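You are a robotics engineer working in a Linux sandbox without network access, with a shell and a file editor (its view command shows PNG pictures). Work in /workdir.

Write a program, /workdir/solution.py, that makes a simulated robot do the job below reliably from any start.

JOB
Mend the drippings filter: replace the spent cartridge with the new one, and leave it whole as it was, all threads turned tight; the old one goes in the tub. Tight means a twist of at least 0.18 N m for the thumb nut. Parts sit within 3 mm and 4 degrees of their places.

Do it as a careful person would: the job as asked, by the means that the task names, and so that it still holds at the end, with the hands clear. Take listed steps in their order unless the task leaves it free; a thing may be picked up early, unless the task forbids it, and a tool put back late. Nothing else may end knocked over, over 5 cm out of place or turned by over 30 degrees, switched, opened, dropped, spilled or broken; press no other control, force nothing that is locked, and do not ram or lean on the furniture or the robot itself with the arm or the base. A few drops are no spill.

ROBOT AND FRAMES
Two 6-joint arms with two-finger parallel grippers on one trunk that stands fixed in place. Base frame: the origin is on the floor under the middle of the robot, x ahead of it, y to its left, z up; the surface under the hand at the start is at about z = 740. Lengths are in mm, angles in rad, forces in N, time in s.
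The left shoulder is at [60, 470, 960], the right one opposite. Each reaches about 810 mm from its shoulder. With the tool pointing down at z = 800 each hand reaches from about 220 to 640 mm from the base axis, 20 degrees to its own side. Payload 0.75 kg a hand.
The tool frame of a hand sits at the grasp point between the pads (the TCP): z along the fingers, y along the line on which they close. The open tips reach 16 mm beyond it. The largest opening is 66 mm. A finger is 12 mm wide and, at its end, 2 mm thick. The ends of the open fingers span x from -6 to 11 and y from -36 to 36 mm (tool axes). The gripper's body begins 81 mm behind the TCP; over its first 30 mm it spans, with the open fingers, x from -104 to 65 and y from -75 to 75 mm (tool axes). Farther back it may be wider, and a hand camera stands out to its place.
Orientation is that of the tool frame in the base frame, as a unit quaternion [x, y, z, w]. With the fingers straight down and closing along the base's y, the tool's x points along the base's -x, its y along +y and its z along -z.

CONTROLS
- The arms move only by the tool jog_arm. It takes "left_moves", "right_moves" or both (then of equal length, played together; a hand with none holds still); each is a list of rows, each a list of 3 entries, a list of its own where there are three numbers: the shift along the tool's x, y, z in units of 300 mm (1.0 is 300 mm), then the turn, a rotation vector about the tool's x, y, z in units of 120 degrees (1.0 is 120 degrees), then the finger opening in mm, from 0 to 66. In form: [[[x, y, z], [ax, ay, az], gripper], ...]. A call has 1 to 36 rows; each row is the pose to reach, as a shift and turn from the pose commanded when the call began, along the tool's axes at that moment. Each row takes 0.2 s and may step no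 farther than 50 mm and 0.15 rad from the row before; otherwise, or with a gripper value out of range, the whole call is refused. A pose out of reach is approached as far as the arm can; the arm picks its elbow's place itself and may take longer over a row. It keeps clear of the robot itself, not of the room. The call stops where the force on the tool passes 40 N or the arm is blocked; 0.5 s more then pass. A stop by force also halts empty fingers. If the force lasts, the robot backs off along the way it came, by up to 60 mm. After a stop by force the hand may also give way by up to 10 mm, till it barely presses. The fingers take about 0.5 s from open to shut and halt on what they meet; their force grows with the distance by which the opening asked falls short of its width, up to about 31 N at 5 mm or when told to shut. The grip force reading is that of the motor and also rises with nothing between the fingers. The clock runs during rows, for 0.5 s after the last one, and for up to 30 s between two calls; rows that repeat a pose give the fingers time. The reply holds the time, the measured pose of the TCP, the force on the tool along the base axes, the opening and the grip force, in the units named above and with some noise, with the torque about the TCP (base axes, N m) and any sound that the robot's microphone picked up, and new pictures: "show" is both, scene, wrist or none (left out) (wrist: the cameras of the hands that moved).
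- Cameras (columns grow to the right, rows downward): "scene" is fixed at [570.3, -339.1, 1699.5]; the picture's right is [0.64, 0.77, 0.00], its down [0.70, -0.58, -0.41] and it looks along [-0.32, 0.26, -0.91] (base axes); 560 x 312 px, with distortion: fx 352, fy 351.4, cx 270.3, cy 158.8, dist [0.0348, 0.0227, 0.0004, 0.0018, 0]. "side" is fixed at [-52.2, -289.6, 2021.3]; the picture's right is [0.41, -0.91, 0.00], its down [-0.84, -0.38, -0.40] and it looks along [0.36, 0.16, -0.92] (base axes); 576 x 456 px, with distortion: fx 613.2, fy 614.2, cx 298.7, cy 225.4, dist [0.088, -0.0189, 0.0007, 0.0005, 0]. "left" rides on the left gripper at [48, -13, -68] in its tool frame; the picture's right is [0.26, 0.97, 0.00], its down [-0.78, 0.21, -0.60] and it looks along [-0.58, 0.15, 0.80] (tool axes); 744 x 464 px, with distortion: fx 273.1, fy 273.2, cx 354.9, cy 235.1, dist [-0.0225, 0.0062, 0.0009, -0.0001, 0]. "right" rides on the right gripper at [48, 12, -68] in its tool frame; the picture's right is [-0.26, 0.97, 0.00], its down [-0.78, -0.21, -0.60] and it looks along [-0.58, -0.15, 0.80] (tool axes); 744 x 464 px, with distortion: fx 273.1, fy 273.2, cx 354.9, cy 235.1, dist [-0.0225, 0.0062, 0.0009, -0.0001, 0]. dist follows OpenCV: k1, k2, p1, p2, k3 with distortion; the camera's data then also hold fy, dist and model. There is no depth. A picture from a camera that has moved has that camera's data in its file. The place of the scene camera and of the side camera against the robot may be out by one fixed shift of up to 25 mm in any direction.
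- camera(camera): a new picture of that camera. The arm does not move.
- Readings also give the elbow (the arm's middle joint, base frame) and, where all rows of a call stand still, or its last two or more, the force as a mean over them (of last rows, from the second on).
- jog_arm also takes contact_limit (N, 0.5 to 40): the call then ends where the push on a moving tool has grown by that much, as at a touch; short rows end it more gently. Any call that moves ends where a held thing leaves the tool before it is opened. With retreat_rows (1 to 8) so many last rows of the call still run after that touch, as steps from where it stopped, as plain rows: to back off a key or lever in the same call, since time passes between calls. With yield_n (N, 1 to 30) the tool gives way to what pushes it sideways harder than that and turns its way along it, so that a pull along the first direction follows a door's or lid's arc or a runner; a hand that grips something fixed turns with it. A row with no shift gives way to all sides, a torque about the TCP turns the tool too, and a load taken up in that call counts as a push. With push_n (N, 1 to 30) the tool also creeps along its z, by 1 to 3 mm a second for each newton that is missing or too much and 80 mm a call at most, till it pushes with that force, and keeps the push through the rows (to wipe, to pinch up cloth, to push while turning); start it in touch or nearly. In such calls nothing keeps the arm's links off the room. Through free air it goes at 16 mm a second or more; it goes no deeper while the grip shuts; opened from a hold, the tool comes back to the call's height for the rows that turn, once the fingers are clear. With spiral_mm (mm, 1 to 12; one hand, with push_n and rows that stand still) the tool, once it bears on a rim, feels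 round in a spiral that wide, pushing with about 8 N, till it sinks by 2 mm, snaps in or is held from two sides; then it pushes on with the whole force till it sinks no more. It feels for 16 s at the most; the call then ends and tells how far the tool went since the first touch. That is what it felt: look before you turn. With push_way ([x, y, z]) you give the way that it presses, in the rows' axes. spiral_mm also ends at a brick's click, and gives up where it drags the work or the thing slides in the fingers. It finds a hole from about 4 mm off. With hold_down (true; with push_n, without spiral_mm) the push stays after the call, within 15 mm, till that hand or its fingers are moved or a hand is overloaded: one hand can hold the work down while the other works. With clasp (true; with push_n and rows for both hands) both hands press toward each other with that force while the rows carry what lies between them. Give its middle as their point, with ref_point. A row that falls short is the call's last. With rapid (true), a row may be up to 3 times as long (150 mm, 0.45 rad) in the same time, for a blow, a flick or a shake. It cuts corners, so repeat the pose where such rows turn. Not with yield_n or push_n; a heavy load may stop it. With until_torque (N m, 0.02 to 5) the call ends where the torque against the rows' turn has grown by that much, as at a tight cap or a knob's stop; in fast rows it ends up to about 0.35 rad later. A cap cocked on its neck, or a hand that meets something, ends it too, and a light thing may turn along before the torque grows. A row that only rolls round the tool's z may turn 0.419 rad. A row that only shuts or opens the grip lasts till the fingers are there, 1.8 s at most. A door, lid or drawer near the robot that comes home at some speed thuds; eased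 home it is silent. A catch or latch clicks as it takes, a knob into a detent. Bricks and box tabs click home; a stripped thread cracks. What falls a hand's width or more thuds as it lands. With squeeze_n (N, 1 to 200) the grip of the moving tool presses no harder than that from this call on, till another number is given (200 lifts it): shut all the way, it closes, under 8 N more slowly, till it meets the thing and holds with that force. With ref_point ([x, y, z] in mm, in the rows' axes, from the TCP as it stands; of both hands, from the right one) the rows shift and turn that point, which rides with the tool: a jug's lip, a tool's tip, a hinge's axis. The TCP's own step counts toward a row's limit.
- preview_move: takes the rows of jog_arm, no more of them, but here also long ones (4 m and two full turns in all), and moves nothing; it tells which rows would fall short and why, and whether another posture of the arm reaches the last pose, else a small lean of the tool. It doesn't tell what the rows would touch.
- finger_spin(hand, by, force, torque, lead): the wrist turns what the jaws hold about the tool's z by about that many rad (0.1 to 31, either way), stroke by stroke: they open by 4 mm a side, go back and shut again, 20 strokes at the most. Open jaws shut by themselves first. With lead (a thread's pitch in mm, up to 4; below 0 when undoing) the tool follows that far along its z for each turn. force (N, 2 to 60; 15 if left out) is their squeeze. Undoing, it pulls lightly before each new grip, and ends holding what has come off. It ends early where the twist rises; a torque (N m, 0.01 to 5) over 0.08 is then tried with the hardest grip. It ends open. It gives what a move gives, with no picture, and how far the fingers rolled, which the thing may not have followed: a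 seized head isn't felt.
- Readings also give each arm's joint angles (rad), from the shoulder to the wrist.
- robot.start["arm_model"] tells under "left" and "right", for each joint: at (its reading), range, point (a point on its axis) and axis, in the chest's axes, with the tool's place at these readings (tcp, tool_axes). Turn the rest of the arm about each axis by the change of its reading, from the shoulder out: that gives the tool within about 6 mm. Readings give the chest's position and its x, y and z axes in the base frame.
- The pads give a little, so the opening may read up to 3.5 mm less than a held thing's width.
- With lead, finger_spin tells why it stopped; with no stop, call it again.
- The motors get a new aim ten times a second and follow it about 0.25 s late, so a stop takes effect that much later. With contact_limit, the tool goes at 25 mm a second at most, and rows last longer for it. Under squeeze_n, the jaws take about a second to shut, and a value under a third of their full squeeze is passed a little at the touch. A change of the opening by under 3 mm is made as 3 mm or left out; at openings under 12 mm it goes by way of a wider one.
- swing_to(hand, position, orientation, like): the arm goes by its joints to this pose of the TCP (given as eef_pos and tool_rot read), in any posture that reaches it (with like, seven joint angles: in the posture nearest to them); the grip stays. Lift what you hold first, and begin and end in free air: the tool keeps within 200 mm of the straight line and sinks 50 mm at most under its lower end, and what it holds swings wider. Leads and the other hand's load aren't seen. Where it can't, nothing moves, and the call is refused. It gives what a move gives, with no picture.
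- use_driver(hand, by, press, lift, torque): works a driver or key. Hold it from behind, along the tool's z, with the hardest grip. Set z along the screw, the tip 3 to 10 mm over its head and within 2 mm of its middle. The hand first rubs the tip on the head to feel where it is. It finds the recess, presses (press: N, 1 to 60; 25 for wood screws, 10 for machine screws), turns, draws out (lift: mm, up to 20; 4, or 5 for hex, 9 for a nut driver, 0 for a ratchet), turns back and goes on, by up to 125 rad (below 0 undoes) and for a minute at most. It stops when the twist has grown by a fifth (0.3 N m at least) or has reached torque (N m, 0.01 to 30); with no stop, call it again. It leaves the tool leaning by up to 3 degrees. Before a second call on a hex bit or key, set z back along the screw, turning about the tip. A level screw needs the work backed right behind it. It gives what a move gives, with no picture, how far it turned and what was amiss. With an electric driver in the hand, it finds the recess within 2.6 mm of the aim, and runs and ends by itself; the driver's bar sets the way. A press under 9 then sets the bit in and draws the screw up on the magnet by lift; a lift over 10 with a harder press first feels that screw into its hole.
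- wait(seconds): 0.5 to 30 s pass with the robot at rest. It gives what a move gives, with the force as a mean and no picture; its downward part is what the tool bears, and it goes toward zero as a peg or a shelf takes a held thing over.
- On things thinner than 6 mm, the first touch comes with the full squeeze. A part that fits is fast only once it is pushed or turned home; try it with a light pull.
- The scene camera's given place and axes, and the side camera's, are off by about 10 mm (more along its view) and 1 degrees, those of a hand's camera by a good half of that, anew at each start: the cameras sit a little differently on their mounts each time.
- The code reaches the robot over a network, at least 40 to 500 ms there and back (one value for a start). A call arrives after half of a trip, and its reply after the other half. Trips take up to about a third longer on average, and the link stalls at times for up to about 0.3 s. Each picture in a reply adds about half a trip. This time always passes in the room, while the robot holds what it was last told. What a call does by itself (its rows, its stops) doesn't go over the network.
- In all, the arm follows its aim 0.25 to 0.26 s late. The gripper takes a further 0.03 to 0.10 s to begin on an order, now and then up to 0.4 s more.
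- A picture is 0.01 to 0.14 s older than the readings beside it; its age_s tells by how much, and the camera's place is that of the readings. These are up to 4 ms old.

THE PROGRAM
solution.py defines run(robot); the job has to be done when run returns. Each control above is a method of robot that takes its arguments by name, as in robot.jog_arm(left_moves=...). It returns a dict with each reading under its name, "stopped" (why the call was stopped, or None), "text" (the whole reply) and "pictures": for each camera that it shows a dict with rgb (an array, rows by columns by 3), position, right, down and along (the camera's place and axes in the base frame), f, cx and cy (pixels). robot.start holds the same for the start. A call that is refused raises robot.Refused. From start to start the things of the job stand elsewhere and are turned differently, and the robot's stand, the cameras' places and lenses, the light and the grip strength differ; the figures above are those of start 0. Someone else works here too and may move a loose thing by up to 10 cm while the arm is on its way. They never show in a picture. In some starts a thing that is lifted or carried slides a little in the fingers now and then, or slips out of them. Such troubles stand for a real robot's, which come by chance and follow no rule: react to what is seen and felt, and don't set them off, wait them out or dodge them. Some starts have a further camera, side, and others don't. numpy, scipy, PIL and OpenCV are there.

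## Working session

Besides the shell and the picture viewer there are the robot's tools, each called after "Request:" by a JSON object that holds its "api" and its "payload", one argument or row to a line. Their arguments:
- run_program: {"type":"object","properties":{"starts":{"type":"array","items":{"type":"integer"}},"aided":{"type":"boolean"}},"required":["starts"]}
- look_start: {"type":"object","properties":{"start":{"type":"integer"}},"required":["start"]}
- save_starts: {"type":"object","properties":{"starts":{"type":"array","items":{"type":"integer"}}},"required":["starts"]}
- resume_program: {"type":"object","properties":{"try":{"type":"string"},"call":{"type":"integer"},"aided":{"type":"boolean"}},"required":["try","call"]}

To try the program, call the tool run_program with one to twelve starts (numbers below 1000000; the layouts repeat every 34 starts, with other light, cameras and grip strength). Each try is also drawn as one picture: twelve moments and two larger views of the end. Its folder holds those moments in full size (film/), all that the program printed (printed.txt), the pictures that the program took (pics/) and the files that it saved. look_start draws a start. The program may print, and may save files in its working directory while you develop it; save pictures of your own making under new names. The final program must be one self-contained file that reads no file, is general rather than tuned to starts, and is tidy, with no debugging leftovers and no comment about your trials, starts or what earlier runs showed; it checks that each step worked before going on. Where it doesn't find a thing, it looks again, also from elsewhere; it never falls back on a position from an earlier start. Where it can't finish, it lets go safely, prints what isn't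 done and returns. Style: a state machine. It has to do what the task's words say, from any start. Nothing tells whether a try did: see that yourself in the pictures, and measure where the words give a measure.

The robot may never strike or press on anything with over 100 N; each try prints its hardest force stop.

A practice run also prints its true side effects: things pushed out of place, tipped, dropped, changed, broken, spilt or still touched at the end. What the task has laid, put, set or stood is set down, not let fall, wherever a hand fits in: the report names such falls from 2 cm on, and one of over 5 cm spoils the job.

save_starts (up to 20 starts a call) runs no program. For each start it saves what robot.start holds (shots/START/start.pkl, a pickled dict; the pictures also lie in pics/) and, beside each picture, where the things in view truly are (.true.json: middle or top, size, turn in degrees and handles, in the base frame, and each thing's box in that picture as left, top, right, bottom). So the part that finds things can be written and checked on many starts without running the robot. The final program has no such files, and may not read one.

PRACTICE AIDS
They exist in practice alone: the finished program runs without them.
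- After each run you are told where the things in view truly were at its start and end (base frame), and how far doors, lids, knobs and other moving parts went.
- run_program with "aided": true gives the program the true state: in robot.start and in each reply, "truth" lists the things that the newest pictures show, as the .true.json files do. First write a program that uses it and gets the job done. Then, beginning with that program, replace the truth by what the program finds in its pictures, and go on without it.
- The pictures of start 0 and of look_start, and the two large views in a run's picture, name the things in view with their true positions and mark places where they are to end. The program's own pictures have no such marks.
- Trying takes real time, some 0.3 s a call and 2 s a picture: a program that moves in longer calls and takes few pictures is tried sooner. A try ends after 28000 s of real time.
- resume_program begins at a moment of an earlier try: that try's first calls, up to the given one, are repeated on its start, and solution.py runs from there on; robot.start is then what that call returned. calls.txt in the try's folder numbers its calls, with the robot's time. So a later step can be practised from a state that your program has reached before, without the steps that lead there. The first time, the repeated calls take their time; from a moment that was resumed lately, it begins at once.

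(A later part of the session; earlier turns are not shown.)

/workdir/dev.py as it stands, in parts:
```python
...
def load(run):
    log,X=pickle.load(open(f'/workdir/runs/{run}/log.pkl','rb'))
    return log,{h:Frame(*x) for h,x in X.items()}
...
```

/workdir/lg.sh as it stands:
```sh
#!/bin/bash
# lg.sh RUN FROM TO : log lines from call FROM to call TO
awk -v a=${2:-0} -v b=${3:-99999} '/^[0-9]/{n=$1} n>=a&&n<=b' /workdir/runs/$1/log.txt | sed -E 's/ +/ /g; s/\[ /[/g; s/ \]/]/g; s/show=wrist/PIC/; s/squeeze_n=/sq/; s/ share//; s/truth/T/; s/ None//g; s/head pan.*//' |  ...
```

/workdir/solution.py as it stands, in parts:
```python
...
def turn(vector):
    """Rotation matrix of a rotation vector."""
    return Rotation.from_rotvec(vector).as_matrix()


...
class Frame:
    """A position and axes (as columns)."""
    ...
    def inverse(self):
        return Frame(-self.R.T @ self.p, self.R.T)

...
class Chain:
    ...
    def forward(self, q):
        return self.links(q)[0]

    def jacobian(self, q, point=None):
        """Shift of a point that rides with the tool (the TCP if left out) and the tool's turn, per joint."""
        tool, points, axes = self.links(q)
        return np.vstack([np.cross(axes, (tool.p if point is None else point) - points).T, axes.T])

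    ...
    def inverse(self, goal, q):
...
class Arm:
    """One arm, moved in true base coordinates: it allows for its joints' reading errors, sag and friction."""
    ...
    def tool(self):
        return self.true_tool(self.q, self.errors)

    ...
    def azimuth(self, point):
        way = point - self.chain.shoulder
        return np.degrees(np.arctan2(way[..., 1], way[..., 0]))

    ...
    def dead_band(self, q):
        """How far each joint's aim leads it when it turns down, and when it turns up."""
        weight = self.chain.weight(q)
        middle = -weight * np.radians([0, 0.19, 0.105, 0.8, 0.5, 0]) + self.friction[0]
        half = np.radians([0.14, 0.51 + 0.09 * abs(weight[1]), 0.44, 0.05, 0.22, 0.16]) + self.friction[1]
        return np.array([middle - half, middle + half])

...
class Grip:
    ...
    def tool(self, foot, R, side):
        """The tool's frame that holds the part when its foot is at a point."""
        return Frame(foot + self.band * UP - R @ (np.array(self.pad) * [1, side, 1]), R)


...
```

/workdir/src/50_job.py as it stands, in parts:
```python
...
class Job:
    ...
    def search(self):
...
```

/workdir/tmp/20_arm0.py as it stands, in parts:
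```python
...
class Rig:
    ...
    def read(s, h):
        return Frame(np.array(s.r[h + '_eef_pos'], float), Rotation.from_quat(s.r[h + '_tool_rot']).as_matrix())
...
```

View /workdir/tmp/m.png

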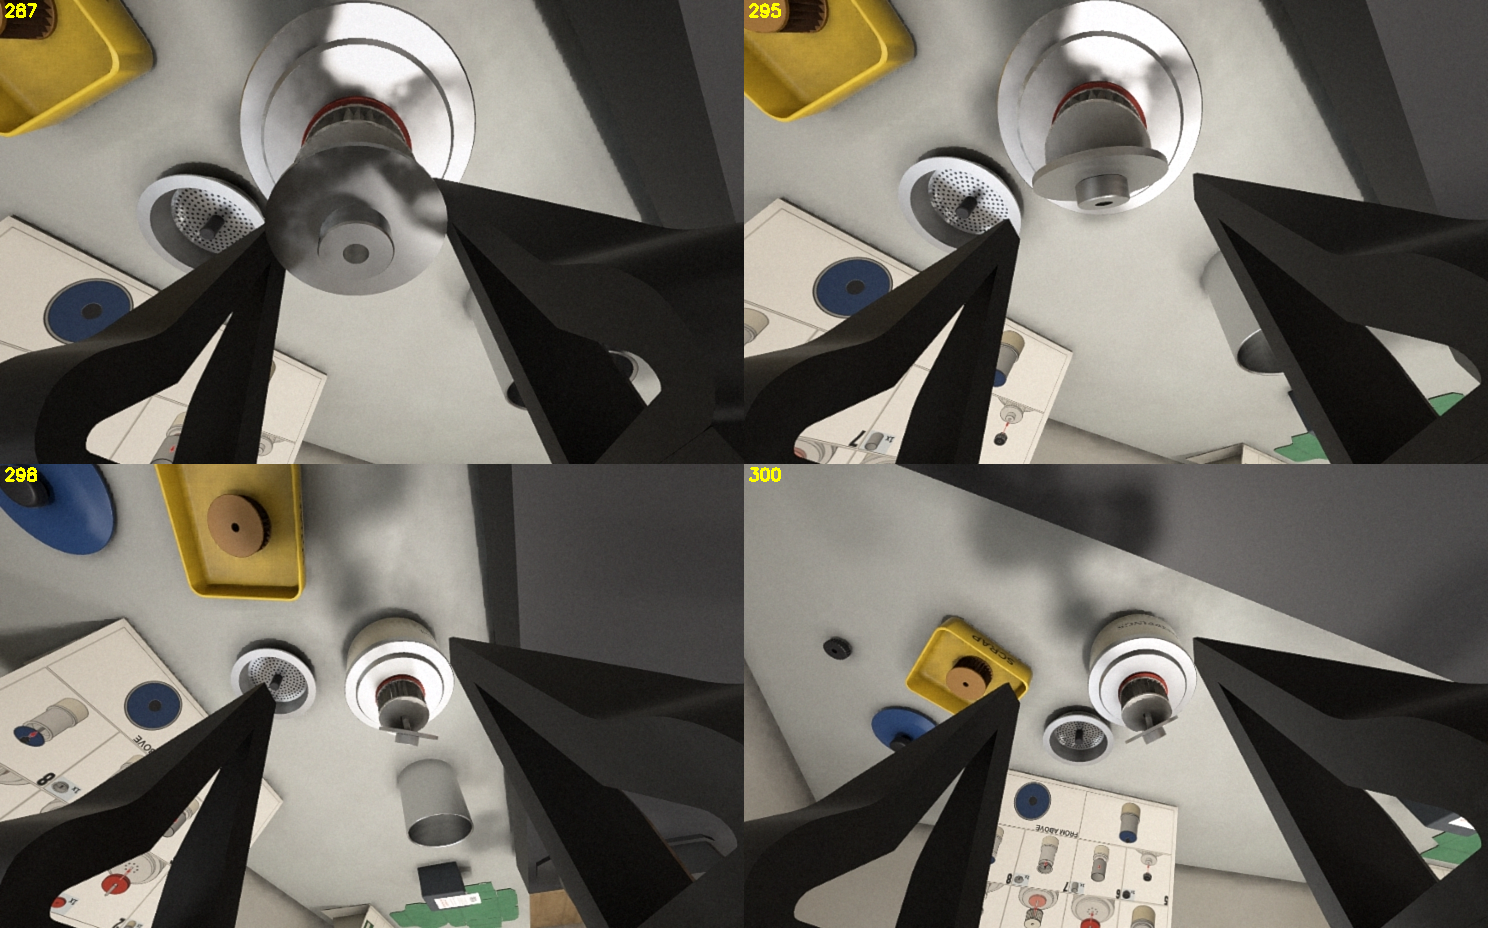

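```bash
cd /workdir; cat > t25.py <<'E'
import sys,re,pickle,numpy as np
np.set_printoptions(suppress=True,precision=1,linewidth=200)
def vec(s): return [np.array([float(x) for x in m.split()]) for m in re.findall(r'\[([^\]]*)\]',s)]
rows=[]
for run in sys.argv[1:]:
    L=open(run+'/log.txt').read().split('\n')
    i=0
    while i<len(L):
        if L[i].startswith('== MOUNT') and re.search('cartridge|disc|nut',L[i]):
            name=L[i].split()[3]
            j=i+1
            while j<len(L) and not L[j].startswith('=='): j+=1
            seg=L[i+1:j]
            # groups: picture followed by non-picture calls; the entry is the call after a picture with z drop >2.5 followed by 3-row calls
            held=filt=None; tool=None; k=0
            calls=[]
            for l in seg:
                if re.match(r'\d+ ',l):
                    v=vec(l); calls.append(dict(n=int(l.split()[0]),rows=int(l.split()[2]),pic='show' in l,p=v[0],F=v[2],gap=float(re.search(r'gap (\S+)',l)[1])))
                elif 'fit see_held' in l and 'BAD' not in l: calls[-1]['held']=vec(l)[0]
                elif 'fit see_filter' in l and 'BAD' not in l: calls[-1]['filt']=vec(l)[:2]
            for k,c in enumerate(calls[:-2]):
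                if c['pic'] and 'held' in c and 'filt' in c and calls[k+1]['rows']==1 and not calls[k+1]['pic'] and calls[k+1]['p'][2]<c['p'][2]-1 and calls[k+2]['rows']>1 and calls[k+2]['p'][2]<calls[k+1]['p'][2]+1:
                    f,a=c['filt']; tip=f+np.r_[np.radians(a)*64,64]
                    m0=c['held']-tip; m1=m0+calls[k+1]['p']-c['p']; m2=m0+calls[k+2]['p']-c['p']
                    rows.append((name,np.hypot(*m0[:2]),np.hypot(*m1[:2]),m0[2],m1[2]))
                    print(run[5:],name,c['n'],'before',m0,'after',m1,'%.1f'%np.hypot(*m1[:2]),'next',m2,'Fz',calls[k+1]['F'][2],calls[k+2]['F'][2],'gap',c['gap'],calls[k+2]['gap'], 'ok' if L[j].startswith('== RELEASE') and not any(x['pic'] for x in calls[k+1:]) else 'RETRY')
            i=j
        else: i+=1
R=np.array([r[1:] for r in rows]); print(len(R),R.mean(0),R.std(0),np.percentile(R[:,1],[50,80,90,95,100]))
E
python3 t25.py runs/031_* runs/034_* runs/036_* > tmp/t25.txt; grep -E "disc|RETRY" tmp/t25.txt | cut -c1-170; tail -1 tmp/t25.txt
```

```text
031_start11 disc 267 before [ 0.  -0.7  4.8] after [-0.6 -0.1 -3.8] 0.6 next [ -0.3  -0.2 -13.5] Fz 0.0 -1.0 gap 53.1 53.1 ok
031_start13 disc 263 before [0.  0.2 2.3] after [ 0.6 -0.3 -0.3] 0.7 next [  0.1  -0.1 -11.7] Fz 3.0 3.0 gap 53.2 53.2 ok
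031_start14 disc 291 before [-0.3  0.4  2.2] after [-0.6  0.9 -5.7] 1.0 next [ -0.3  -0.  -18.4] Fz 1.0 4.0 gap 52.9 52.9 ok
031_start15 disc 280 before [0.3 0.1 3.6] after [-0.4 -1.6 -3.6] 1.6 next [ -0.7  -0.9 -15.4] Fz 1.0 4.0 gap 52.8 52.8 ok
031_start17 disc 285 before [-0.4  0.2  2.4] after [-0.1 -0.2 -4.2] 0.2 next [  0.1   0.6 -15.4] Fz 0.0 4.0 gap 53.0 53.0 ok
031_start18 disc 274 before [0.2 0.4 4.7] after [-0.2  0.5 -4.6] 0.5 next [ -0.5  -0.  -15.5] Fz 1.0 5.0 gap 52.8 52.8 ok
031_start19 disc 265 before [-0.4 -0.2  2. ] after [-0.3 -0.6 -5. ] 0.7 next [  0.1   0.1 -16.9] Fz -1.0 3.0 gap 54.2 54.2 ok
031_start21 disc 284 before [0.4 0.1 4.5] after [ 0.4 -0.9 -0.7] 1.0 next [ -0.   -0.7 -10. ] Fz 3.0 2.0 gap 52.6 52.6 ok
031_start22 cartridge 246 before [0.4 0.5 6.2] after [ 1.1  1.6 -1.7] 1.9 next [ 0.6  1.1 -2. ] Fz -1.0 1.0 gap 50.5 50.5 RETRY
031_start22 disc 290 before [ 0.1 -0.6  4.5] after [ 0.7 -0.7 -0.4] 1.0 next [ -0.6  -0.5 -11.4] Fz 7.0 6.0 gap 53.1 52.8 ok
031_start24 cartridge 244 before [ 0.1 -0.   2.8] after [ 0.9  1.  -0.5] 1.3 next [  0.1  -0.1 -11.2] Fz 5.0 4.0 gap 50.5 50.5 RETRY
031_start24 disc 278 before [ 0.5 -0.4  2.6] after [ 1.1  0.5 -1.7] 1.2 next [  1.1  -0.2 -11.4] Fz 5.0 6.0 gap 52.4 52.4 ok
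034_start16 disc 273 before [-0.3  0.1  2.8] after [ 0.7 -0.1 -0.1] 0.7 next [-0.2 -0.2 -7.7] Fz 6.0 15.0 gap 52.1 52.0 ok
034_start20 disc 285 before [0.2 0.6 5.2] after [ 0.1 -0.4 -1.3] 0.4 next [ -1.   1. -13.] Fz 3.0 2.0 gap 54.0 54.0 ok
034_start23 disc 281 before [-0.1  0.4  4. ] after [ 0.6 -0.2 -4.5] 0.7 next [ -0.1  -0.8 -10.7] Fz 2.0 1.0 gap 52.5 52.5 ok
034_start25 disc 268 before [-0.2 -0.   3.3] after [ 0.2 -0.1 -4.8] 0.3 next [  0.9  -0.5 -11.6] Fz 0.0 15.0 gap 52.5 52.5 ok
034_start27 disc 302 before [0.  0.4 2.2] after [ 1.  -0.7 -0.4] 1.2 next [ 0.2 -0.7 -1.1] Fz 4.0 6.0 gap 53.6 53.6 RETRY
034_start27 disc 308 before [-0.1 -0.3  5. ] after [ 0.1 -0.4 -3.5] 0.4 next [ -0.2  -0.9 -12.4] Fz 3.0 1.0 gap 53.6 53.6 ok
034_start27 nut 336 before [ 0.3 -0.2  7. ] after [ 1.1 -0.7  0.8] 1.4 next [ 0.7 -0.5  0.6] Fz 6.0 6.0 gap 27.1 27.1 RETRY
034_start27 nut 344 before [0.2 0.  4.3] after [ 0.7 -0.9  0.5] 1.1 next [ 0.3 -0.6  0.2] Fz 5.0 6.0 gap 27.1 27.1 RETRY
034_start28 disc 287 before [-0.1 -0.2  4.6] after [ 0.2 -1.6 -1.4] 1.6 next [ -0.3  -0.7 -13.7] Fz 2.0 3.0 gap 53.1 53.1 ok
034_start30 disc 291 before [0.2 0.4 4.9] after [ 0.4 -0.7 -2.1] 0.8 next [-0.  -0.9 -9.1] Fz 7.0 1.0 gap 53.1 52.9 RETRY
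034_start30 disc 299 before [0.2 0.5 5.8] after [ 0.9 -0.2 -0.5] 0.9 next [ 0.7 -0.4 -1. ] Fz 11.0 4.0 gap 52.9 52.9 RETRY
034_start30 disc 317 before [-0.2  0.5  0.7] after [ 0.2  0.1 -0.8] 0.2 next [-0.3 -0.1 -4.4] Fz 3.0 2.0 gap 52.9 52.9 RETRY
034_start30 disc 343 before [-0.2  0.5  4.4] after [ 0.1  0.5 -5.4] 0.5 next [ -0.3   0.2 -12.5] Fz -4.0 1.0 gap 52.9 52.9 ok
034_start31 disc 278 before [-0.2  0.   4.8] after [-0.6  0.2 -3.3] 0.6 next [ -0.1  -0.4 -13.6] Fz 1.0 0.0 gap 54.0 54.0 ok
034_start32 disc 277 before [ 0.1 -0.4  4.1] after [-0.4  0.6 -4.4] 0.7 next [ -0.5   0.5 -15.9] Fz -1.0 -1.0 gap 53.8 53.8 ok
034_start32 nut 300 before [-0.5 -0.1  5.3] after [ 0.8 -1.   0.5] 1.3 next [ 2.6 -2.4 -2.6] Fz 8.0 17.0 gap 26.8 26.8 RETRY
036_start16 disc 279 before [-0.3 -0.1  4. ] after [-0.3  0.4 -5.1] 0.5 next [  0.1  -0.5 -17.2] Fz 1.0 5.0 gap 52.8 52.8 ok
036_start20 disc 287 before [-0.3  0.2  2.8] after [-0.2 -1.  -1.9] 1.0 next [ -0.6  -0.5 -12.4] Fz 2.0 3.0 gap 54.0 54.0 ok
036_start28 disc 291 before [-0.  -0.2  3.4] after [ 0.3 -0.9 -1.4] 1.0 next [ -0.4  -0.3 -14.1] Fz 6.0 2.0 gap 52.8 52.8 ok
036_start28 nut 319 before [-0.1  0.3  4.4] after [ 0.3 -1.1 -1.2] 1.2 next [-0.2 -0.7 -1.6] Fz 6.0 3.0 gap 26.7 26.7 RETRY
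036_start29 disc 271 before [-0.4  0.1  4.1] after [ 0.3 -0.9  0.3] 0.9 next [ -0.7   1.  -11.1] Fz 8.0 0.0 gap 52.6 52.4 ok
036_start30 cartridge 257 before [0.3 0.3 4.4] after [0.8 0.7 0. ] 1.1 next [ 0.4  0.3 -0.7] Fz 5.0 6.0 gap 51.3 51.3 RETRY
036_start30 cartridge 263 before [ 0.4 -0.4  4.4] after [ 1.5  0.8 -0.1] 1.8 next [1.4 0.9 0. ] Fz 4.0 4.0 gap 51.3 51.3 RETRY
036_start30 cartridge 268 before [-0.2 -0.6  2.8] after [-0.3 -1.  -8.3] 1.0 next [  0.2   0.  -19.8] Fz -1.0 0.0 gap 51.3 51.3 RETRY
036_start30 disc 326 before [0.4 0.7 4.8] after [ 1.  -0.1 -0.4] 1.0 next [  0.4  -0.1 -10.1] Fz 4.0 0.0 gap 53.4 53.1 ok
036_start39 disc 287 before [ 0.8 -0.7  4.7] after [1.6 0.7 0.3] 1.7 next [ 1.4  1.5 -5.5] Fz 10.0 13.0 gap 53.6 52.4 ok
036_start41 disc 278 before [-0.   0.7  4.1] after [-0.  -0.2 -2.8] 0.2 next [ -0.   -1.2 -11.4] Fz 2.0 9.0 gap 53.0 53.0 ok
036_start46 disc 310 before [ 0.1 -0.2  5. ] after [-0.6  0.7 -4.3] 0.9 next [-0.2 -0.2 -5.4] Fz 2.0 11.0 gap 51.7 51.7 ok
036_start63 disc 276 before [-0.2  0.2  4.1] after [ 0.3 -0.2 -1.3] 0.4 next [ 0.3 -0.4 -1.8] Fz 8.0 5.0 gap 53.3 52.9 RETRY
036_start63 disc 287 before [-0.1  0.2  4.8] after [ 0.8 -0.5  0.8] 1.0 next [ 0.4 -0.5 -1.1] Fz 4.0 7.0 gap 52.7 52.7 ok
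036_start63 nut 306 before [-0.4  0.3  4.9] after [ 0.3 -1.   0.7] 1.1 next [-0.1 -0.4  0.2] Fz 3.0 6.0 gap 26.6 26.6 RETRY
036_start63 nut 310 before [-0.1  0.3  3.7] after [ 0.7 -0.7  1. ] 1.0 next [ 0.3 -0.4  0.5] Fz 7.0 7.0 gap 26.6 26.6 RETRY
036_start68 disc 288 before [ 0.1 -0.2  4. ] after [ 0.2  0.  -2.3] 0.2 next [  0.2   0.1 -11.7] Fz -2.0 5.0 gap 53.8 53.8 ok
101 [ 0.5  0.8  4.  -2.2] [0.2 0.4 1.1 2.1] [0.8 1.1 1.4 1.6 1.9]
```

```bash
cd /workdir; cat > t26.py <<'E'
import sys,pickle,numpy as np
np.set_printoptions(suppress=True,precision=2,linewidth=200)
import solution as S
run,a,b=sys.argv[1],int(sys.argv[2]),int(sys.argv[3])
log,model=pickle.load(open(f'runs/{run}/log2.pkl','rb'))
class L: pass
prev=None
for n in range(a,b+1):
    name,h,r,arms=log[n-1]
    link=L(); link.state=dict(r,arm_model=model)
    arm=S.Arm(link,h); q=arm.q
    aim=log[n][3][h][5]; arm.friction=arms[h][3]
    lo,hi=arm.dead_band(q)
    print(n,'dq',np.degrees(q-(prev if prev is not None else q)),'aim-q',np.degrees(aim-q),'lo',np.degrees(lo),'hi',np.degrees(hi))
    prev=q
E
python3 t26.py 036_start39 274 291; grep -h "fit see_held" runs/03[146]_*/log.txt | grep -c BAD;  grep -h "fit see_held" runs/03[146]_*/log.txt | wc -l
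```

```text
274 dq [0. 0. 0. 0. 0. 0.] aim-q [ 0.1  -0.45 -0.06 -0.15 -0.12  0.07] lo [-0.17 -2.59 -0.79 -0.1  -0.37 -0.04] hi [ 0.08 -0.31  0.03 -0.04  0.23  0.13]
275 dq [ 0.36  0.71  1.57 -0.53 -2.87  0.4 ] aim-q [ 0.04 -0.32  0.04 -0.35 -0.29  0.18] lo [-0.17 -2.6  -0.79 -0.11 -0.37 -0.04] hi [ 0.08 -0.31  0.04 -0.05  0.23  0.13]
276 dq [-0.02  0.03  0.05 -0.29  0.05  0.11] aim-q [-0.03 -1.47 -0.42 -0.2  -0.12  0.32] lo [-0.18 -2.59 -0.78 -0.17 -0.36 -0.04] hi [ 0.07 -0.3   0.05 -0.08  0.23  0.14]
277 dq [-0.03  0.01 -0.06  0.03  0.04 -0.  ] aim-q [ 0.   -1.48 -0.37 -0.23 -0.16  0.32] lo [-0.18 -2.59 -0.79 -0.17 -0.36 -0.03] hi [ 0.07 -0.3   0.04 -0.08  0.23  0.16]
278 dq [ 0.15  1.31 -2.3  -0.43  2.57  0.4 ] aim-q [ 0.19 -0.4  -0.63 -0.24  0.01  0.27] lo [-0.18 -2.62 -0.79 -0.18 -0.35 -0.03] hi [ 0.07 -0.31  0.04 -0.09  0.24  0.16]
279 dq [ 0.03 -0.01 -0.01  0.01 -0.   -0.11] aim-q [-0.08 -1.46 -0.36  0.14 -0.07  0.2 ] lo [-0.17 -2.62 -0.78 -0.18 -0.36 -0.02] hi [ 0.07 -0.31  0.04 -0.09  0.22  0.18]
280 dq [-0.   -0.01  0.01 -0.    0.01 -0.  ] aim-q [-0.04 -1.45 -0.37  0.08 -0.08  0.36] lo [-0.17 -2.62 -0.78 -0.18 -0.36 -0.02] hi [ 0.07 -0.31  0.04 -0.09  0.22  0.18]
281 dq [-0.01  0.   -0.   -0.   -0.    0.  ] aim-q [-0.04 -1.47 -0.36  0.09 -0.07  0.34] lo [-0.17 -2.62 -0.78 -0.18 -0.36 -0.02] hi [ 0.07 -0.31  0.04 -0.09  0.22  0.18]
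282 dq [-0.04 -0.    0.01  0.1   0.01  0.  ] aim-q [-0.   -1.46 -0.37 -0.01 -0.07  0.34] lo [-0.17 -2.62 -0.78 -0.18 -0.36 -0.02] hi [ 0.07 -0.31  0.04 -0.09  0.22  0.18]
283 dq [-0.   -0.01 -0.    0.    0.   -0.  ] aim-q [-0.05 -1.45 -0.37  0.14 -0.07  0.08] lo [-0.17 -2.62 -0.78 -0.18 -0.36 -0.02] hi [ 0.07 -0.31  0.04 -0.09  0.22  0.18]
284 dq [-0.   -0.01 -0.    0.    0.   -0.  ] aim-q [-0.05 -1.45 -0.37  0.14 -0.07  0.08] lo [-0.17 -2.62 -0.78 -0.18 -0.36 -0.02] hi [ 0.07 -0.31  0.04 -0.09  0.22  0.18]
285 dq [ 0.    0.   -0.01  0.   -0.01  0.  ] aim-q [-0.05 -1.47 -0.36  0.14 -0.06  0.08] lo [-0.17 -2.62 -0.78 -0.18 -0.36 -0.02] hi [ 0.07 -0.31  0.04 -0.09  0.22  0.18]
286 dq [-0.01 -0.01  0.   -0.01  0.01  0.  ] aim-q [-0.04 -1.45 -0.37  0.13 -0.08  0.08] lo [-0.17 -2.62 -0.78 -0.18 -0.36 -0.02] hi [ 0.07 -0.31  0.04 -0.09  0.22  0.18]
287 dq [0. 0. 0. 0. 0. 0.] aim-q [-0.04 -1.45 -0.37  0.13 -0.08  0.08] lo [-0.17 -2.62 -0.78 -0.18 -0.36 -0.02] hi [ 0.07 -0.31  0.04 -0.09  0.22  0.18]
288 dq [-0.04  0.47  0.12  0.08 -0.8  -0.29] aim-q [-0.01  0.26 -0.45  0.1   0.01  0.36] lo [-0.17 -2.62 -0.78 -0.18 -0.36 -0.02] hi [ 0.07 -0.31  0.04 -0.09  0.22  0.18]
289 dq [ 0.08  0.04  1.11 -0.01 -1.89  0.23] aim-q [ 0.2  -0.03  0.76 -0.32 -0.86  0.31] lo [-0.18 -2.58 -0.77 -0.18 -0.33 -0.02] hi [ 0.07 -0.25  0.05 -0.09  0.23  0.17]
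290 dq [ 0.02  0.02  0.85 -0.05 -0.98  0.06] aim-q [ 0.16  0.24  0.25 -0.29 -0.51  0.34] lo [-0.18 -2.57 -0.76 -0.18 -0.33 -0.02] hi [ 0.07 -0.25  0.06 -0.09  0.23  0.17]
291 dq [ 0.05 -0.01  0.19 -0.12 -0.27  0.11] aim-q [ 0.11  0.55  0.38 -0.18 -0.86  0.23] lo [-0.18 -2.57 -0.76 -0.18 -0.33 -0.02] hi [ 0.07 -0.24  0.06 -0.09  0.23  0.17]
0
1000
```

```bash
cd /workdir; cat > t27.py <<'E'
import sys,pickle,re,numpy as np
np.set_printoptions(suppress=True,precision=2,linewidth=200,floatmode='fixed',sign=' ')
import solution as S
class L: pass
def arm_at(log,model,n):
    name,h,r,arms=log[n-1]
    link=L(); link.state=dict(r,arm_model=model)
    a=S.Arm(link,h); a.friction=arms[h][3]; a.errors=arms[h][0]; return a,h
cache={}
out=[]
for l in open('tmp/t25.txt'):
    m=re.match(r'(\d+_start\d+) (\w+) (\d+)',l)
    if not m: continue
    run,n=m[1],int(m[3])
    if run not in cache: cache={run:pickle.load(open(f'runs/{run}/log2.pkl','rb'))}
    log,model=cache[run]
    a0,h=arm_at(log,model,n); a1,_=arm_at(log,model,n+1)
    q0,q1=a0.q,a1.q
    # aim sent: from the row
    aim0=log[n][3][h][5]; row=log[n][3][h][6][h+'_moves'][0]
    fr=a0.chain.forward(aim0)@S.Frame(np.array(row[0])*300,S.turn(np.array(row[1])*np.radians(120)))
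    aim=a0.chain.inverse(fr,aim0)
    a0.friction=log[n][3][h][3]
    lo,hi=a0.dead_band(q0); u=aim-q0
    asked=np.where(np.abs(u-(lo+hi)/2)<2e-4,0,np.where(u>(lo+hi)/2,u-hi,u-lo))
    J=a0.chain.jacobian(q0); az=np.radians(a0.azimuth(a0.tool.p)); rad=np.array([np.cos(az),np.sin(az),0]); tan=np.array([-np.sin(az),np.cos(az),0])
    d=J[:3]@(q1-q0); da=J[:3]@asked
    print(run[2:],m[2][:4],n,'ask',np.degrees(asked[:5]),'got',np.degrees(q1-q0)[:5],'ask r,t,z',np.array([da@rad,da@tan,da[2]]),'got',np.array([d@rad,d@tan,d[2]]),l.split()[-1][:2])
E
python3 t27.py > tmp/t27.txt; grep disc tmp/t27.txt | cut -c1-190
```

```text
1_start11 disc 267 ask [ 0.00  0.95  0.00  0.00 -0.13] got [-0.02  0.98 -0.05  0.11 -0.02] ask r,t,z [-0.52  0.00 -8.85] got [-0.74 -0.12 -8.85] ok
1_start13 disc 263 ask [ 0.00  0.70  0.00  0.00 -0.24] got [-0.06  0.36 -0.11  0.09 -0.18] ask r,t,z [ 0.09  0.01 -6.14] got [ 0.78  0.25 -2.61] ok
1_start14 disc 291 ask [ 0.00  0.73  0.45  0.00 -0.36] got [-0.07  0.90  0.05  0.19 -0.18] ask r,t,z [-1.85  0.01 -8.43] got [-0.68 -0.00 -7.94] ok
1_start15 disc 280 ask [ 0.00  0.84  0.00  0.15 -0.25] got [ 0.07  0.79 -0.01  0.29 -0.52] ask r,t,z [ 0.02 -0.52 -7.56] got [ 1.02 -1.55 -7.07] ok
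1_start17 disc 285 ask [ 0.00  0.73  0.00  0.00 -0.30] got [-0.01  0.74  0.00 -0.00 -0.37] ask r,t,z [ 0.31  0.01 -6.43] got [ 0.52  0.12 -6.56] ok
1_start18 disc 274 ask [ 0.00  1.05  0.46  0.10 -0.37] got [ 0.02  1.18 -0.10  0.01 -0.15] ask r,t,z [ -2.16  -0.36 -10.97] got [-0.20 -0.21 -9.32] ok
1_start19 disc 265 ask [ 0.00  0.67  0.00  0.00 -0.33] got [-0.03  0.82 -0.09 -0.01 -0.04] ask r,t,z [ 0.41 -0.02 -5.95] got [-0.33 -0.27 -6.87] ok
1_start21 disc 284 ask [ 0.00  0.85  0.00  0.11 -0.23] got [ 0.01  0.57 -0.06  0.17 -0.29] ask r,t,z [-0.13 -0.37 -8.49] got [ 0.61 -0.68 -5.30] ok
1_start22 disc 290 ask [ 0.00  0.93  0.44 -0.10 -0.15] got [ 0.00  0.53 -0.01 -0.11 -0.31] ask r,t,z [ -2.47   0.31 -10.72] got [ 0.55  0.39 -4.82] ok
1_start24 disc 278 ask [ 0.00  0.81  0.00  0.15 -0.29] got [ 0.01  0.50  0.04 -0.02 -0.52] ask r,t,z [ 0.12  0.49 -6.58] got [ 1.08 -0.01 -4.31] ok
4_start16 disc 273 ask [ 0.00  0.89  0.00 -0.10 -0.34] got [ 0.04  0.39  0.02 -0.38 -0.38] ask r,t,z [ 0.23  0.26 -6.75] got [ 0.86  0.83 -2.95] ok
4_start20 disc 285 ask [ 0.00  1.07  0.00  0.13 -0.38] got [-0.01  0.71  0.05  0.23 -0.49] ask r,t,z [ 0.29 -0.43 -9.20] got [ 0.76 -0.66 -6.38] ok
4_start23 disc 281 ask [ 0.00  0.91  0.00  0.00 -0.39] got [ 0.01  0.99 -0.04 -0.11 -0.51] ask r,t,z [ 0.39  0.00 -7.93] got [ 0.88  0.34 -8.47] ok
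4_start25 disc 268 ask [ 0.00  0.86  0.45  0.00 -0.31] got [-0.04  0.90  0.06  0.03 -0.46] ask r,t,z [-2.08 -0.03 -9.61] got [ 0.32  0.23 -8.12] ok
4_start27 disc 302 ask [ 0.00  0.65  0.00  0.00 -0.31] got [-0.03  0.28 -0.01 -0.01 -0.52] ask r,t,z [ 0.36 -0.00 -6.21] got [ 1.52  0.26 -2.74] RE
4_start27 disc 308 ask [ 0.00  0.00  1.74  0.00 -1.95] got [-0.01 -0.05  1.71 -0.00 -2.05] ask r,t,z [-0.30 -0.02 -9.10] got [ 0.22  0.08 -8.47] ok
4_start28 disc 287 ask [ 0.00  0.92  0.45  0.00 -0.27] got [ 0.07  0.66 -0.03 -0.02 -0.53] ask r,t,z [ -1.95  -0.03 -10.84] got [ 1.27 -0.54 -6.05] ok
4_start30 disc 291 ask [ 0.00  0.89  0.00  0.10 -0.33] got [ 0.02  0.96 -0.51  0.12 -0.13] ask r,t,z [ 0.21 -0.33 -8.89] got [ 1.08 -0.59 -6.99] RE
4_start30 disc 299 ask [ 0.00  0.96 -0.41  0.13 -0.34] got [-0.03  0.70 -0.14  0.05 -0.44] ask r,t,z [ 1.43 -0.42 -7.63] got [ 1.20  0.14 -6.36] RE
4_start30 disc 317 ask [ 0.00  0.45  0.00  0.00 -0.30] got [-0.00  0.13  0.03 -0.00 -0.25] ask r,t,z [ 0.52  0.01 -4.56] got [ 0.64  0.02 -1.49] RE
4_start30 disc 343 ask [ 0.00  0.83  0.00  0.00 -0.37] got [-0.01  1.52 -1.09 -0.00  0.42] ask r,t,z [ 0.40  0.01 -8.37] got [ 0.28  0.14 -9.61] ok
4_start31 disc 278 ask [ 0.00  0.91  0.44  0.00 -0.34] got [ 0.02  0.89 -0.10  0.01 -0.03] ask r,t,z [ -1.48  -0.02 -11.05] got [-0.42 -0.17 -8.03] ok
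4_start32 disc 277 ask [ 0.00  0.83  0.00  0.00  0.00] got [-0.04  0.81  0.13  0.03 -0.11] ask r,t,z [-0.88  0.03 -8.19] got [-0.99  0.36 -8.70] ok
6_start16 disc 279 ask [ 0.00  1.04  0.00 -0.09 -0.35] got [-0.05  1.16  0.05  0.03 -0.34] ask r,t,z [ 0.10  0.30 -7.88] got [-0.35  0.30 -9.06] ok
6_start20 disc 287 ask [ 0.00  0.79  0.00  0.00 -0.33] got [ 0.05  0.57 -0.04  0.02 -0.41] ask r,t,z [ 0.35  0.01 -6.78] got [ 1.07 -0.51 -4.66] ok
6_start28 disc 291 ask [ 0.00  0.81  0.43  0.00 -0.23] got [ 0.02  0.50  0.03  0.01 -0.40] ask r,t,z [-1.90 -0.03 -9.63] got [ 0.76 -0.18 -4.80] ok
6_start29 disc 271 ask [ 0.00  0.82  0.41  0.00 -0.34] got [-0.04  0.26  0.22  0.10 -0.65] ask r,t,z [ -1.17   0.03 -10.32] got [ 1.22 -0.03 -3.82] ok
6_start30 disc 326 ask [ 0.00  0.88  0.00  0.21 -0.31] got [-0.03  0.29  0.42  0.11 -0.78] ask r,t,z [ 0.17 -0.71 -8.79] got [ 1.01 -0.07 -5.20] ok
6_start39 disc 287 ask [ 0.00  1.06  0.00  0.27 -0.41] got [-0.04  0.47  0.12  0.08 -0.80] ask r,t,z [ 0.34  0.86 -8.71] got [ 1.68 -0.13 -4.42] ok
6_start41 disc 278 ask [ 0.00  0.94  0.42  0.13 -0.45] got [ 0.03  0.81 -0.03  0.07 -0.41] ask r,t,z [ -1.39  -0.49 -10.15] got [ 0.78 -0.48 -6.83] ok
6_start46 disc 310 ask [ 0.00  1.05  0.38  0.00 -0.24] got [-0.01  1.09 -0.04 -0.00  0.01] ask r,t,z [ -2.20   0.05 -10.80] got [-1.09  0.17 -9.11] ok
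6_start63 disc 276 ask [ 0.00  0.82  0.00  0.00 -0.34] got [-0.02  0.45  0.18 -0.01 -0.52] ask r,t,z [ 0.30  0.00 -8.15] got [ 0.71  0.22 -5.43] RE
6_start63 disc 287 ask [ 0.00  0.00  1.69  0.00 -1.69] got [-0.02 -0.10  0.94 -0.01 -1.19] ask r,t,z [ 0.24  0.01 -8.82] got [ 1.10  0.19 -3.99] ok
6_start68 disc 288 ask [ 0.00  0.86  0.43  0.00 -0.21] got [-0.02  0.71 -0.07 -0.01 -0.09] ask r,t,z [ -1.91  -0.03 -10.44] got [-0.13  0.17 -6.39] ok
```

```bash
cd /workdir; ./lg.sh 036_start30 484 496 150; echo; ./lg.sh 036_start16 412 424 190 | grep -v "fit scan"; echo;  ./lg.sh 036_start46 207 222 190 | grep -v "fit scan"
```

```text
484 l 1 PIC t 769.5 [444.9 106.7 932.] [-0.3 -0.7] F [8 -7 -7] Tz -0.02 roll 0.94 gap 3.0 
 T hopper sleeve [456.0, 66.0, 884.0] -54.0 0
 fit see_held 0.84/291 [453. 54.3 830.1] [-0.1 -0.1] moved [-0.1 0. 2.5] 
 fit see_filter 0.75/169 [452.4 53.8 829.2] [-0.2 -0.3] moved [-0.2 0.1 0.5] 
485 l 1 t 770.9 [444.4 107.2 928.2] [-0.5 -0.5] F [2 -1 2] Tz -0.01 roll 0.99 gap 3.0 
486 l 3 t 772.1 [444.1 105.6 922.9] [-0.1 -0.8] F [9 -7 17] Tz 0.22 roll 0.96 gap 3.0 
487 l 1 t 772.9 [444.1 105.3 922.9] [0.1 -0.7] F [3 -3 -1] Tz 0.03 roll 0.95 gap 3.0 
488 l 1 t 773.8 [444.2 105.5 922.9] [0.2 -0.5] F [1 -1 -2] Tz 0.08 roll 0.94 gap 3.0 
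489 l 1 t 774.6 [444.3 105.6 922.9] [0.3 -0.5] F [2 -1 -2] Tz 0.05 roll 0.94 gap 3.0 
== RELEASE hopper sleeve rise -0.1
490 l 1 t 775.5 [444.4 105.6 923.] [0.3 -0.5] F [-1 2 -3] Tz 0.05 roll 0.94 gap 3.0 
491 l 2 sq200 t 776.7 [444.3 105.5 923.] [0.3 -0.5] F [4 -4 0] Tz 0.03 roll 0.93 gap 32.0 
492 l 4 t 778.1 [444.6 105. 967.1] [0.5 -0.7] F [0 1 -7] Tz -0.04 roll 0.93 gap 32.0 
493 l 1 PIC t 779.0 [444.3 104.8 968.] [0.5 -0.7] F [-1 1 -6] Tz -0.02 roll 0.93 gap 32.0 
 T hopper sleeve [455.0, 65.0, 875.0] -55.0 0
 fit see_filter 0.72/422 [451.8 53.7 827.4] [-0. -0.2] moved [-0.7 -0.1 -1.8] 
 fit see 0.69/268 [450.7 51.9 820.2] [0.4 0.7] moved [-1. -1.7 1.] 
== SETBACK the hopper sleeve doesn't sit true
== CHOOSE rise -0.1
== APPROACH hopper sleeve left 0 w3 yaw 13 -42 TABLE [344. 216. 740.] rise -0.1
494 l 3 t 781.0 [441.7 105.2 964.6] [0.1 0.1] F [2 -2 4] Tz -0.03 roll 0.97 gap 32.0 
495 l 1 PIC t 781.8 [441.6 105.2 964.3] [0.1 0.1] F [2 -1 4] Tz 0.0 roll 0.97 gap 32.0 
 fit see_filter 0.73/409 [452.3 54.1 828.8] [-0.3 -0.6] moved [0.5 0.5 1.4] 
 fit see 0.76/214 [451.6 54.1 820.7] [0.1 -0.5] moved [-0.7 -0.2 0.1] 
496 l 3 t 783.8 [441.8 104.8 940.2] [-0.2 0.4] F [3 -3 5] Tz 0.04 roll 0.96 gap 32.0 

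412 l 1 PIC t 676.4 [572.6 376.8 859.7] [-0.1 0.1] F [4 -1 4] Tz -0.03 roll -0.11 gap 31.8 
 fit see 0.76/458 [553.8 328.8 741.3] [0.4 -0.2] moved [0.2 -0. 0.1] 
== GRASP hopper sleeve rise -0.6
413 l 3 t 678.0 [573.7 379.9 844.2] [-0. 0.1] F [3 -1 4] Tz 0.03 roll -0.11 gap 31.8 
414 l 1 t 678.9 [570.4 378.1 843.7] [-1. -0.5] F [-9 2 -4] Tz -0.03 roll -0.12 gap 31.8 
415 l 1 t 679.7 [572.6 378. 844.1] [-0.3 -0.5] F [5 -1 -1] Tz 0.05 roll -0.12 gap 31.8 
416 l 1 t 680.5 [572.3 378.3 844.2] [-0.4 -0.4] F [2 -1 -2] Tz 0.02 roll -0.12 gap 31.8 
417 l 2 sq200 t 681.8 [571.4 379. 844.3] [-0.7 -0.3] F [-9 0 0] Tz 0.04 roll -0.12 gap 2.8 
418 l 4 t 683.9 [572.6 379.6 872.5] [-0.5 -0.1] F [-2 0 -1] Tz 0.0 roll -0.12 gap 0.0 stopped in row 4 (left hand): the held thing left the tool; the commanded pose is now the measured one s
== SETBACK stopped in row 4 (left hand): the held thing left the tool; the commanded pose is now the measured one
== RECOVER hopper sleeve rise -0.6
419 l 2 sq200 t 684.9 [572.6 379.7 872.5] [-0.5 -0.1] F [-2 0 0] Tz -0.02 roll -0.12 gap 0.0 
420 l 1 t 685.7 [572.6 379.7 872.6] [-0.5 -0.1] F [-2 0 -1] Tz 0.01 roll -0.12 gap 0.0 
421 l 2 sq200 t 687.0 [572.6 379.6 872.6] [-0.5 -0.2] F [-3 0 0] Tz 0.0 roll -0.12 gap 32.0 
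422 l 4 t 688.4 [572.3 377.7 910.6] [-0.9 0.1] F [-1 -1 -6] Tz 0.01 roll -0.11 gap 32.0 
== CHOOSE rise -0.6
== SEARCH hopper sleeve rise -0.6
423 l 6 t 690.2 [572.2 378.2 1013.2] [-1.1 0.1] F [-23 3 -8] Tz 0.0 roll -0.12 gap 32.0 
424 l 12 t 693.3 [426.8 319.8 1015.7] [0.2 -0.3] F [12 -4 2] Tz -0.03 roll 0.54 gap 66.0 

207 l 1 PIC t 391.0 [402.1 113.3 903.2] [-1.1 -28.1] F [1 -1 4] Tz -0.16 roll -1.26 gap 65.9 
 fit see_filter 0.53/192 [400.6 113.3 828.5] [-0.1 -0.1] moved [0. -0.5 0.9] 
 fit see 0.64/206 [400.5 113.4 834.] [0.4 -0.2] moved [-0.1 0.1 -0.5] 
208 l 3 t 393.6 [401.6 113.4 878.] [-0.8 -28.5] F [2 -2 5] Tz -0.13 roll -1.33 gap 65.9 
209 l 1 PIC t 394.5 [401.5 113.6 877.6] [-0.8 -28.4] F [2 -1 5] Tz -0.18 roll -1.33 gap 65.9 
 fit see_filter 0.61/272 [400.9 112.8 828.] [0.6 -0.2] moved [0.2 -0.5 -0.5] 
 fit see 0.65/238 [401. 112.4 833.9] [0.8 -0.2] moved [0.1 -0.4 -0.1] 
== GRASP spent cartridge rise 6.2
210 l 3 t 396.5 [401. 112. 861.3] [-1.3 -28.6] F [0 -1 3] Tz -0.18 roll -1.37 gap 65.9 
211 l 2 sq200 t 398.4 [401.3 112.3 861.] [-1.3 -28.7] F [-6 3 3] Tz 0.19 roll -1.37 gap 51.7 
212 l 7 t 401.0 [403.9 112.8 920.4] [-1. -28.6] F [-4 3 -2] Tz 0.15 roll -1.24 gap 0.0 stopped in row 6 (left hand): the held thing left the tool; the commanded pose is now the measured one 
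== SETBACK stopped in row 6 (left hand): the held thing left the tool; the commanded pose is now the measured one
== RECOVER spent cartridge rise 6.2
213 l 2 sq200 t 402.1 [404. 112.8 920.5] [-1. -28.6] F [-5 3 -2] Tz 0.17 roll -1.24 gap 0.0 
214 l 1 t 403.1 [404. 112.7 920.6] [-1. -28.6] F [-3 3 -1] Tz 0.12 roll -1.24 gap 0.0 
215 l 2 sq200 t 405.1 [403.9 112.8 920.5] [-1.1 -28.6] F [3 -2 1] Tz -0.15 roll -1.25 gap 65.9 
216 l 4 t 406.7 [401.8 111.9 958.6] [-1.8 -28.7] F [0 -1 -8] Tz 0.11 roll -1.18 gap 65.9 
== CHOOSE rise 6.2
== SEARCH spent cartridge rise 6.2
217 l 3 t 408.1 [401.6 111.9 1014.9] [-2. -28.7] F [-1 0 -7] Tz 0.12 roll -1.09 gap 65.9 
218 l 15 t 412.0 [278.5 177.9 1015.4] [0.2 0.2] F [5 -7 -1] Tz -0.03 roll 0.57 gap 65.9 
219 l 1 PIC t 412.9 [278. 178.3 1015.5] [0.1 0.4] F [6 -5 -2] Tz -0.03 roll 0.57 gap 65.9 
 T spent cartridge [397.0, 120.0, 851.0] -155.0 0
220 l 11 t 416.2 [373.5 252.4 1014.4] [-0.1 0.2] F [-10 5 -5] Tz 0.01 roll -0.62 gap 65.9 
221 l 1 PIC t 417.2 [373.7 252.2 1014.4] [-0. 0.2] F [-9 6 -5] Tz 0.03 roll -0.62 gap 65.9 
 fit <genexpr> 0.77/89 [401.2 114.9 830.8] [0.7 -0.3] moved [0.3 2.1 -3.2] 
== CHOOSE rise 6.2
== APPROACH spent cartridge left 30 w51 yaw -91 -86 TUB [276. -168. 744.] rise 6.2
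222 l 9 t 422.5 [401. 113.6 902.8] [-0.9 -28.4] F [2 1 4] Tz -0.16 roll -1.27 gap 65.9 
```

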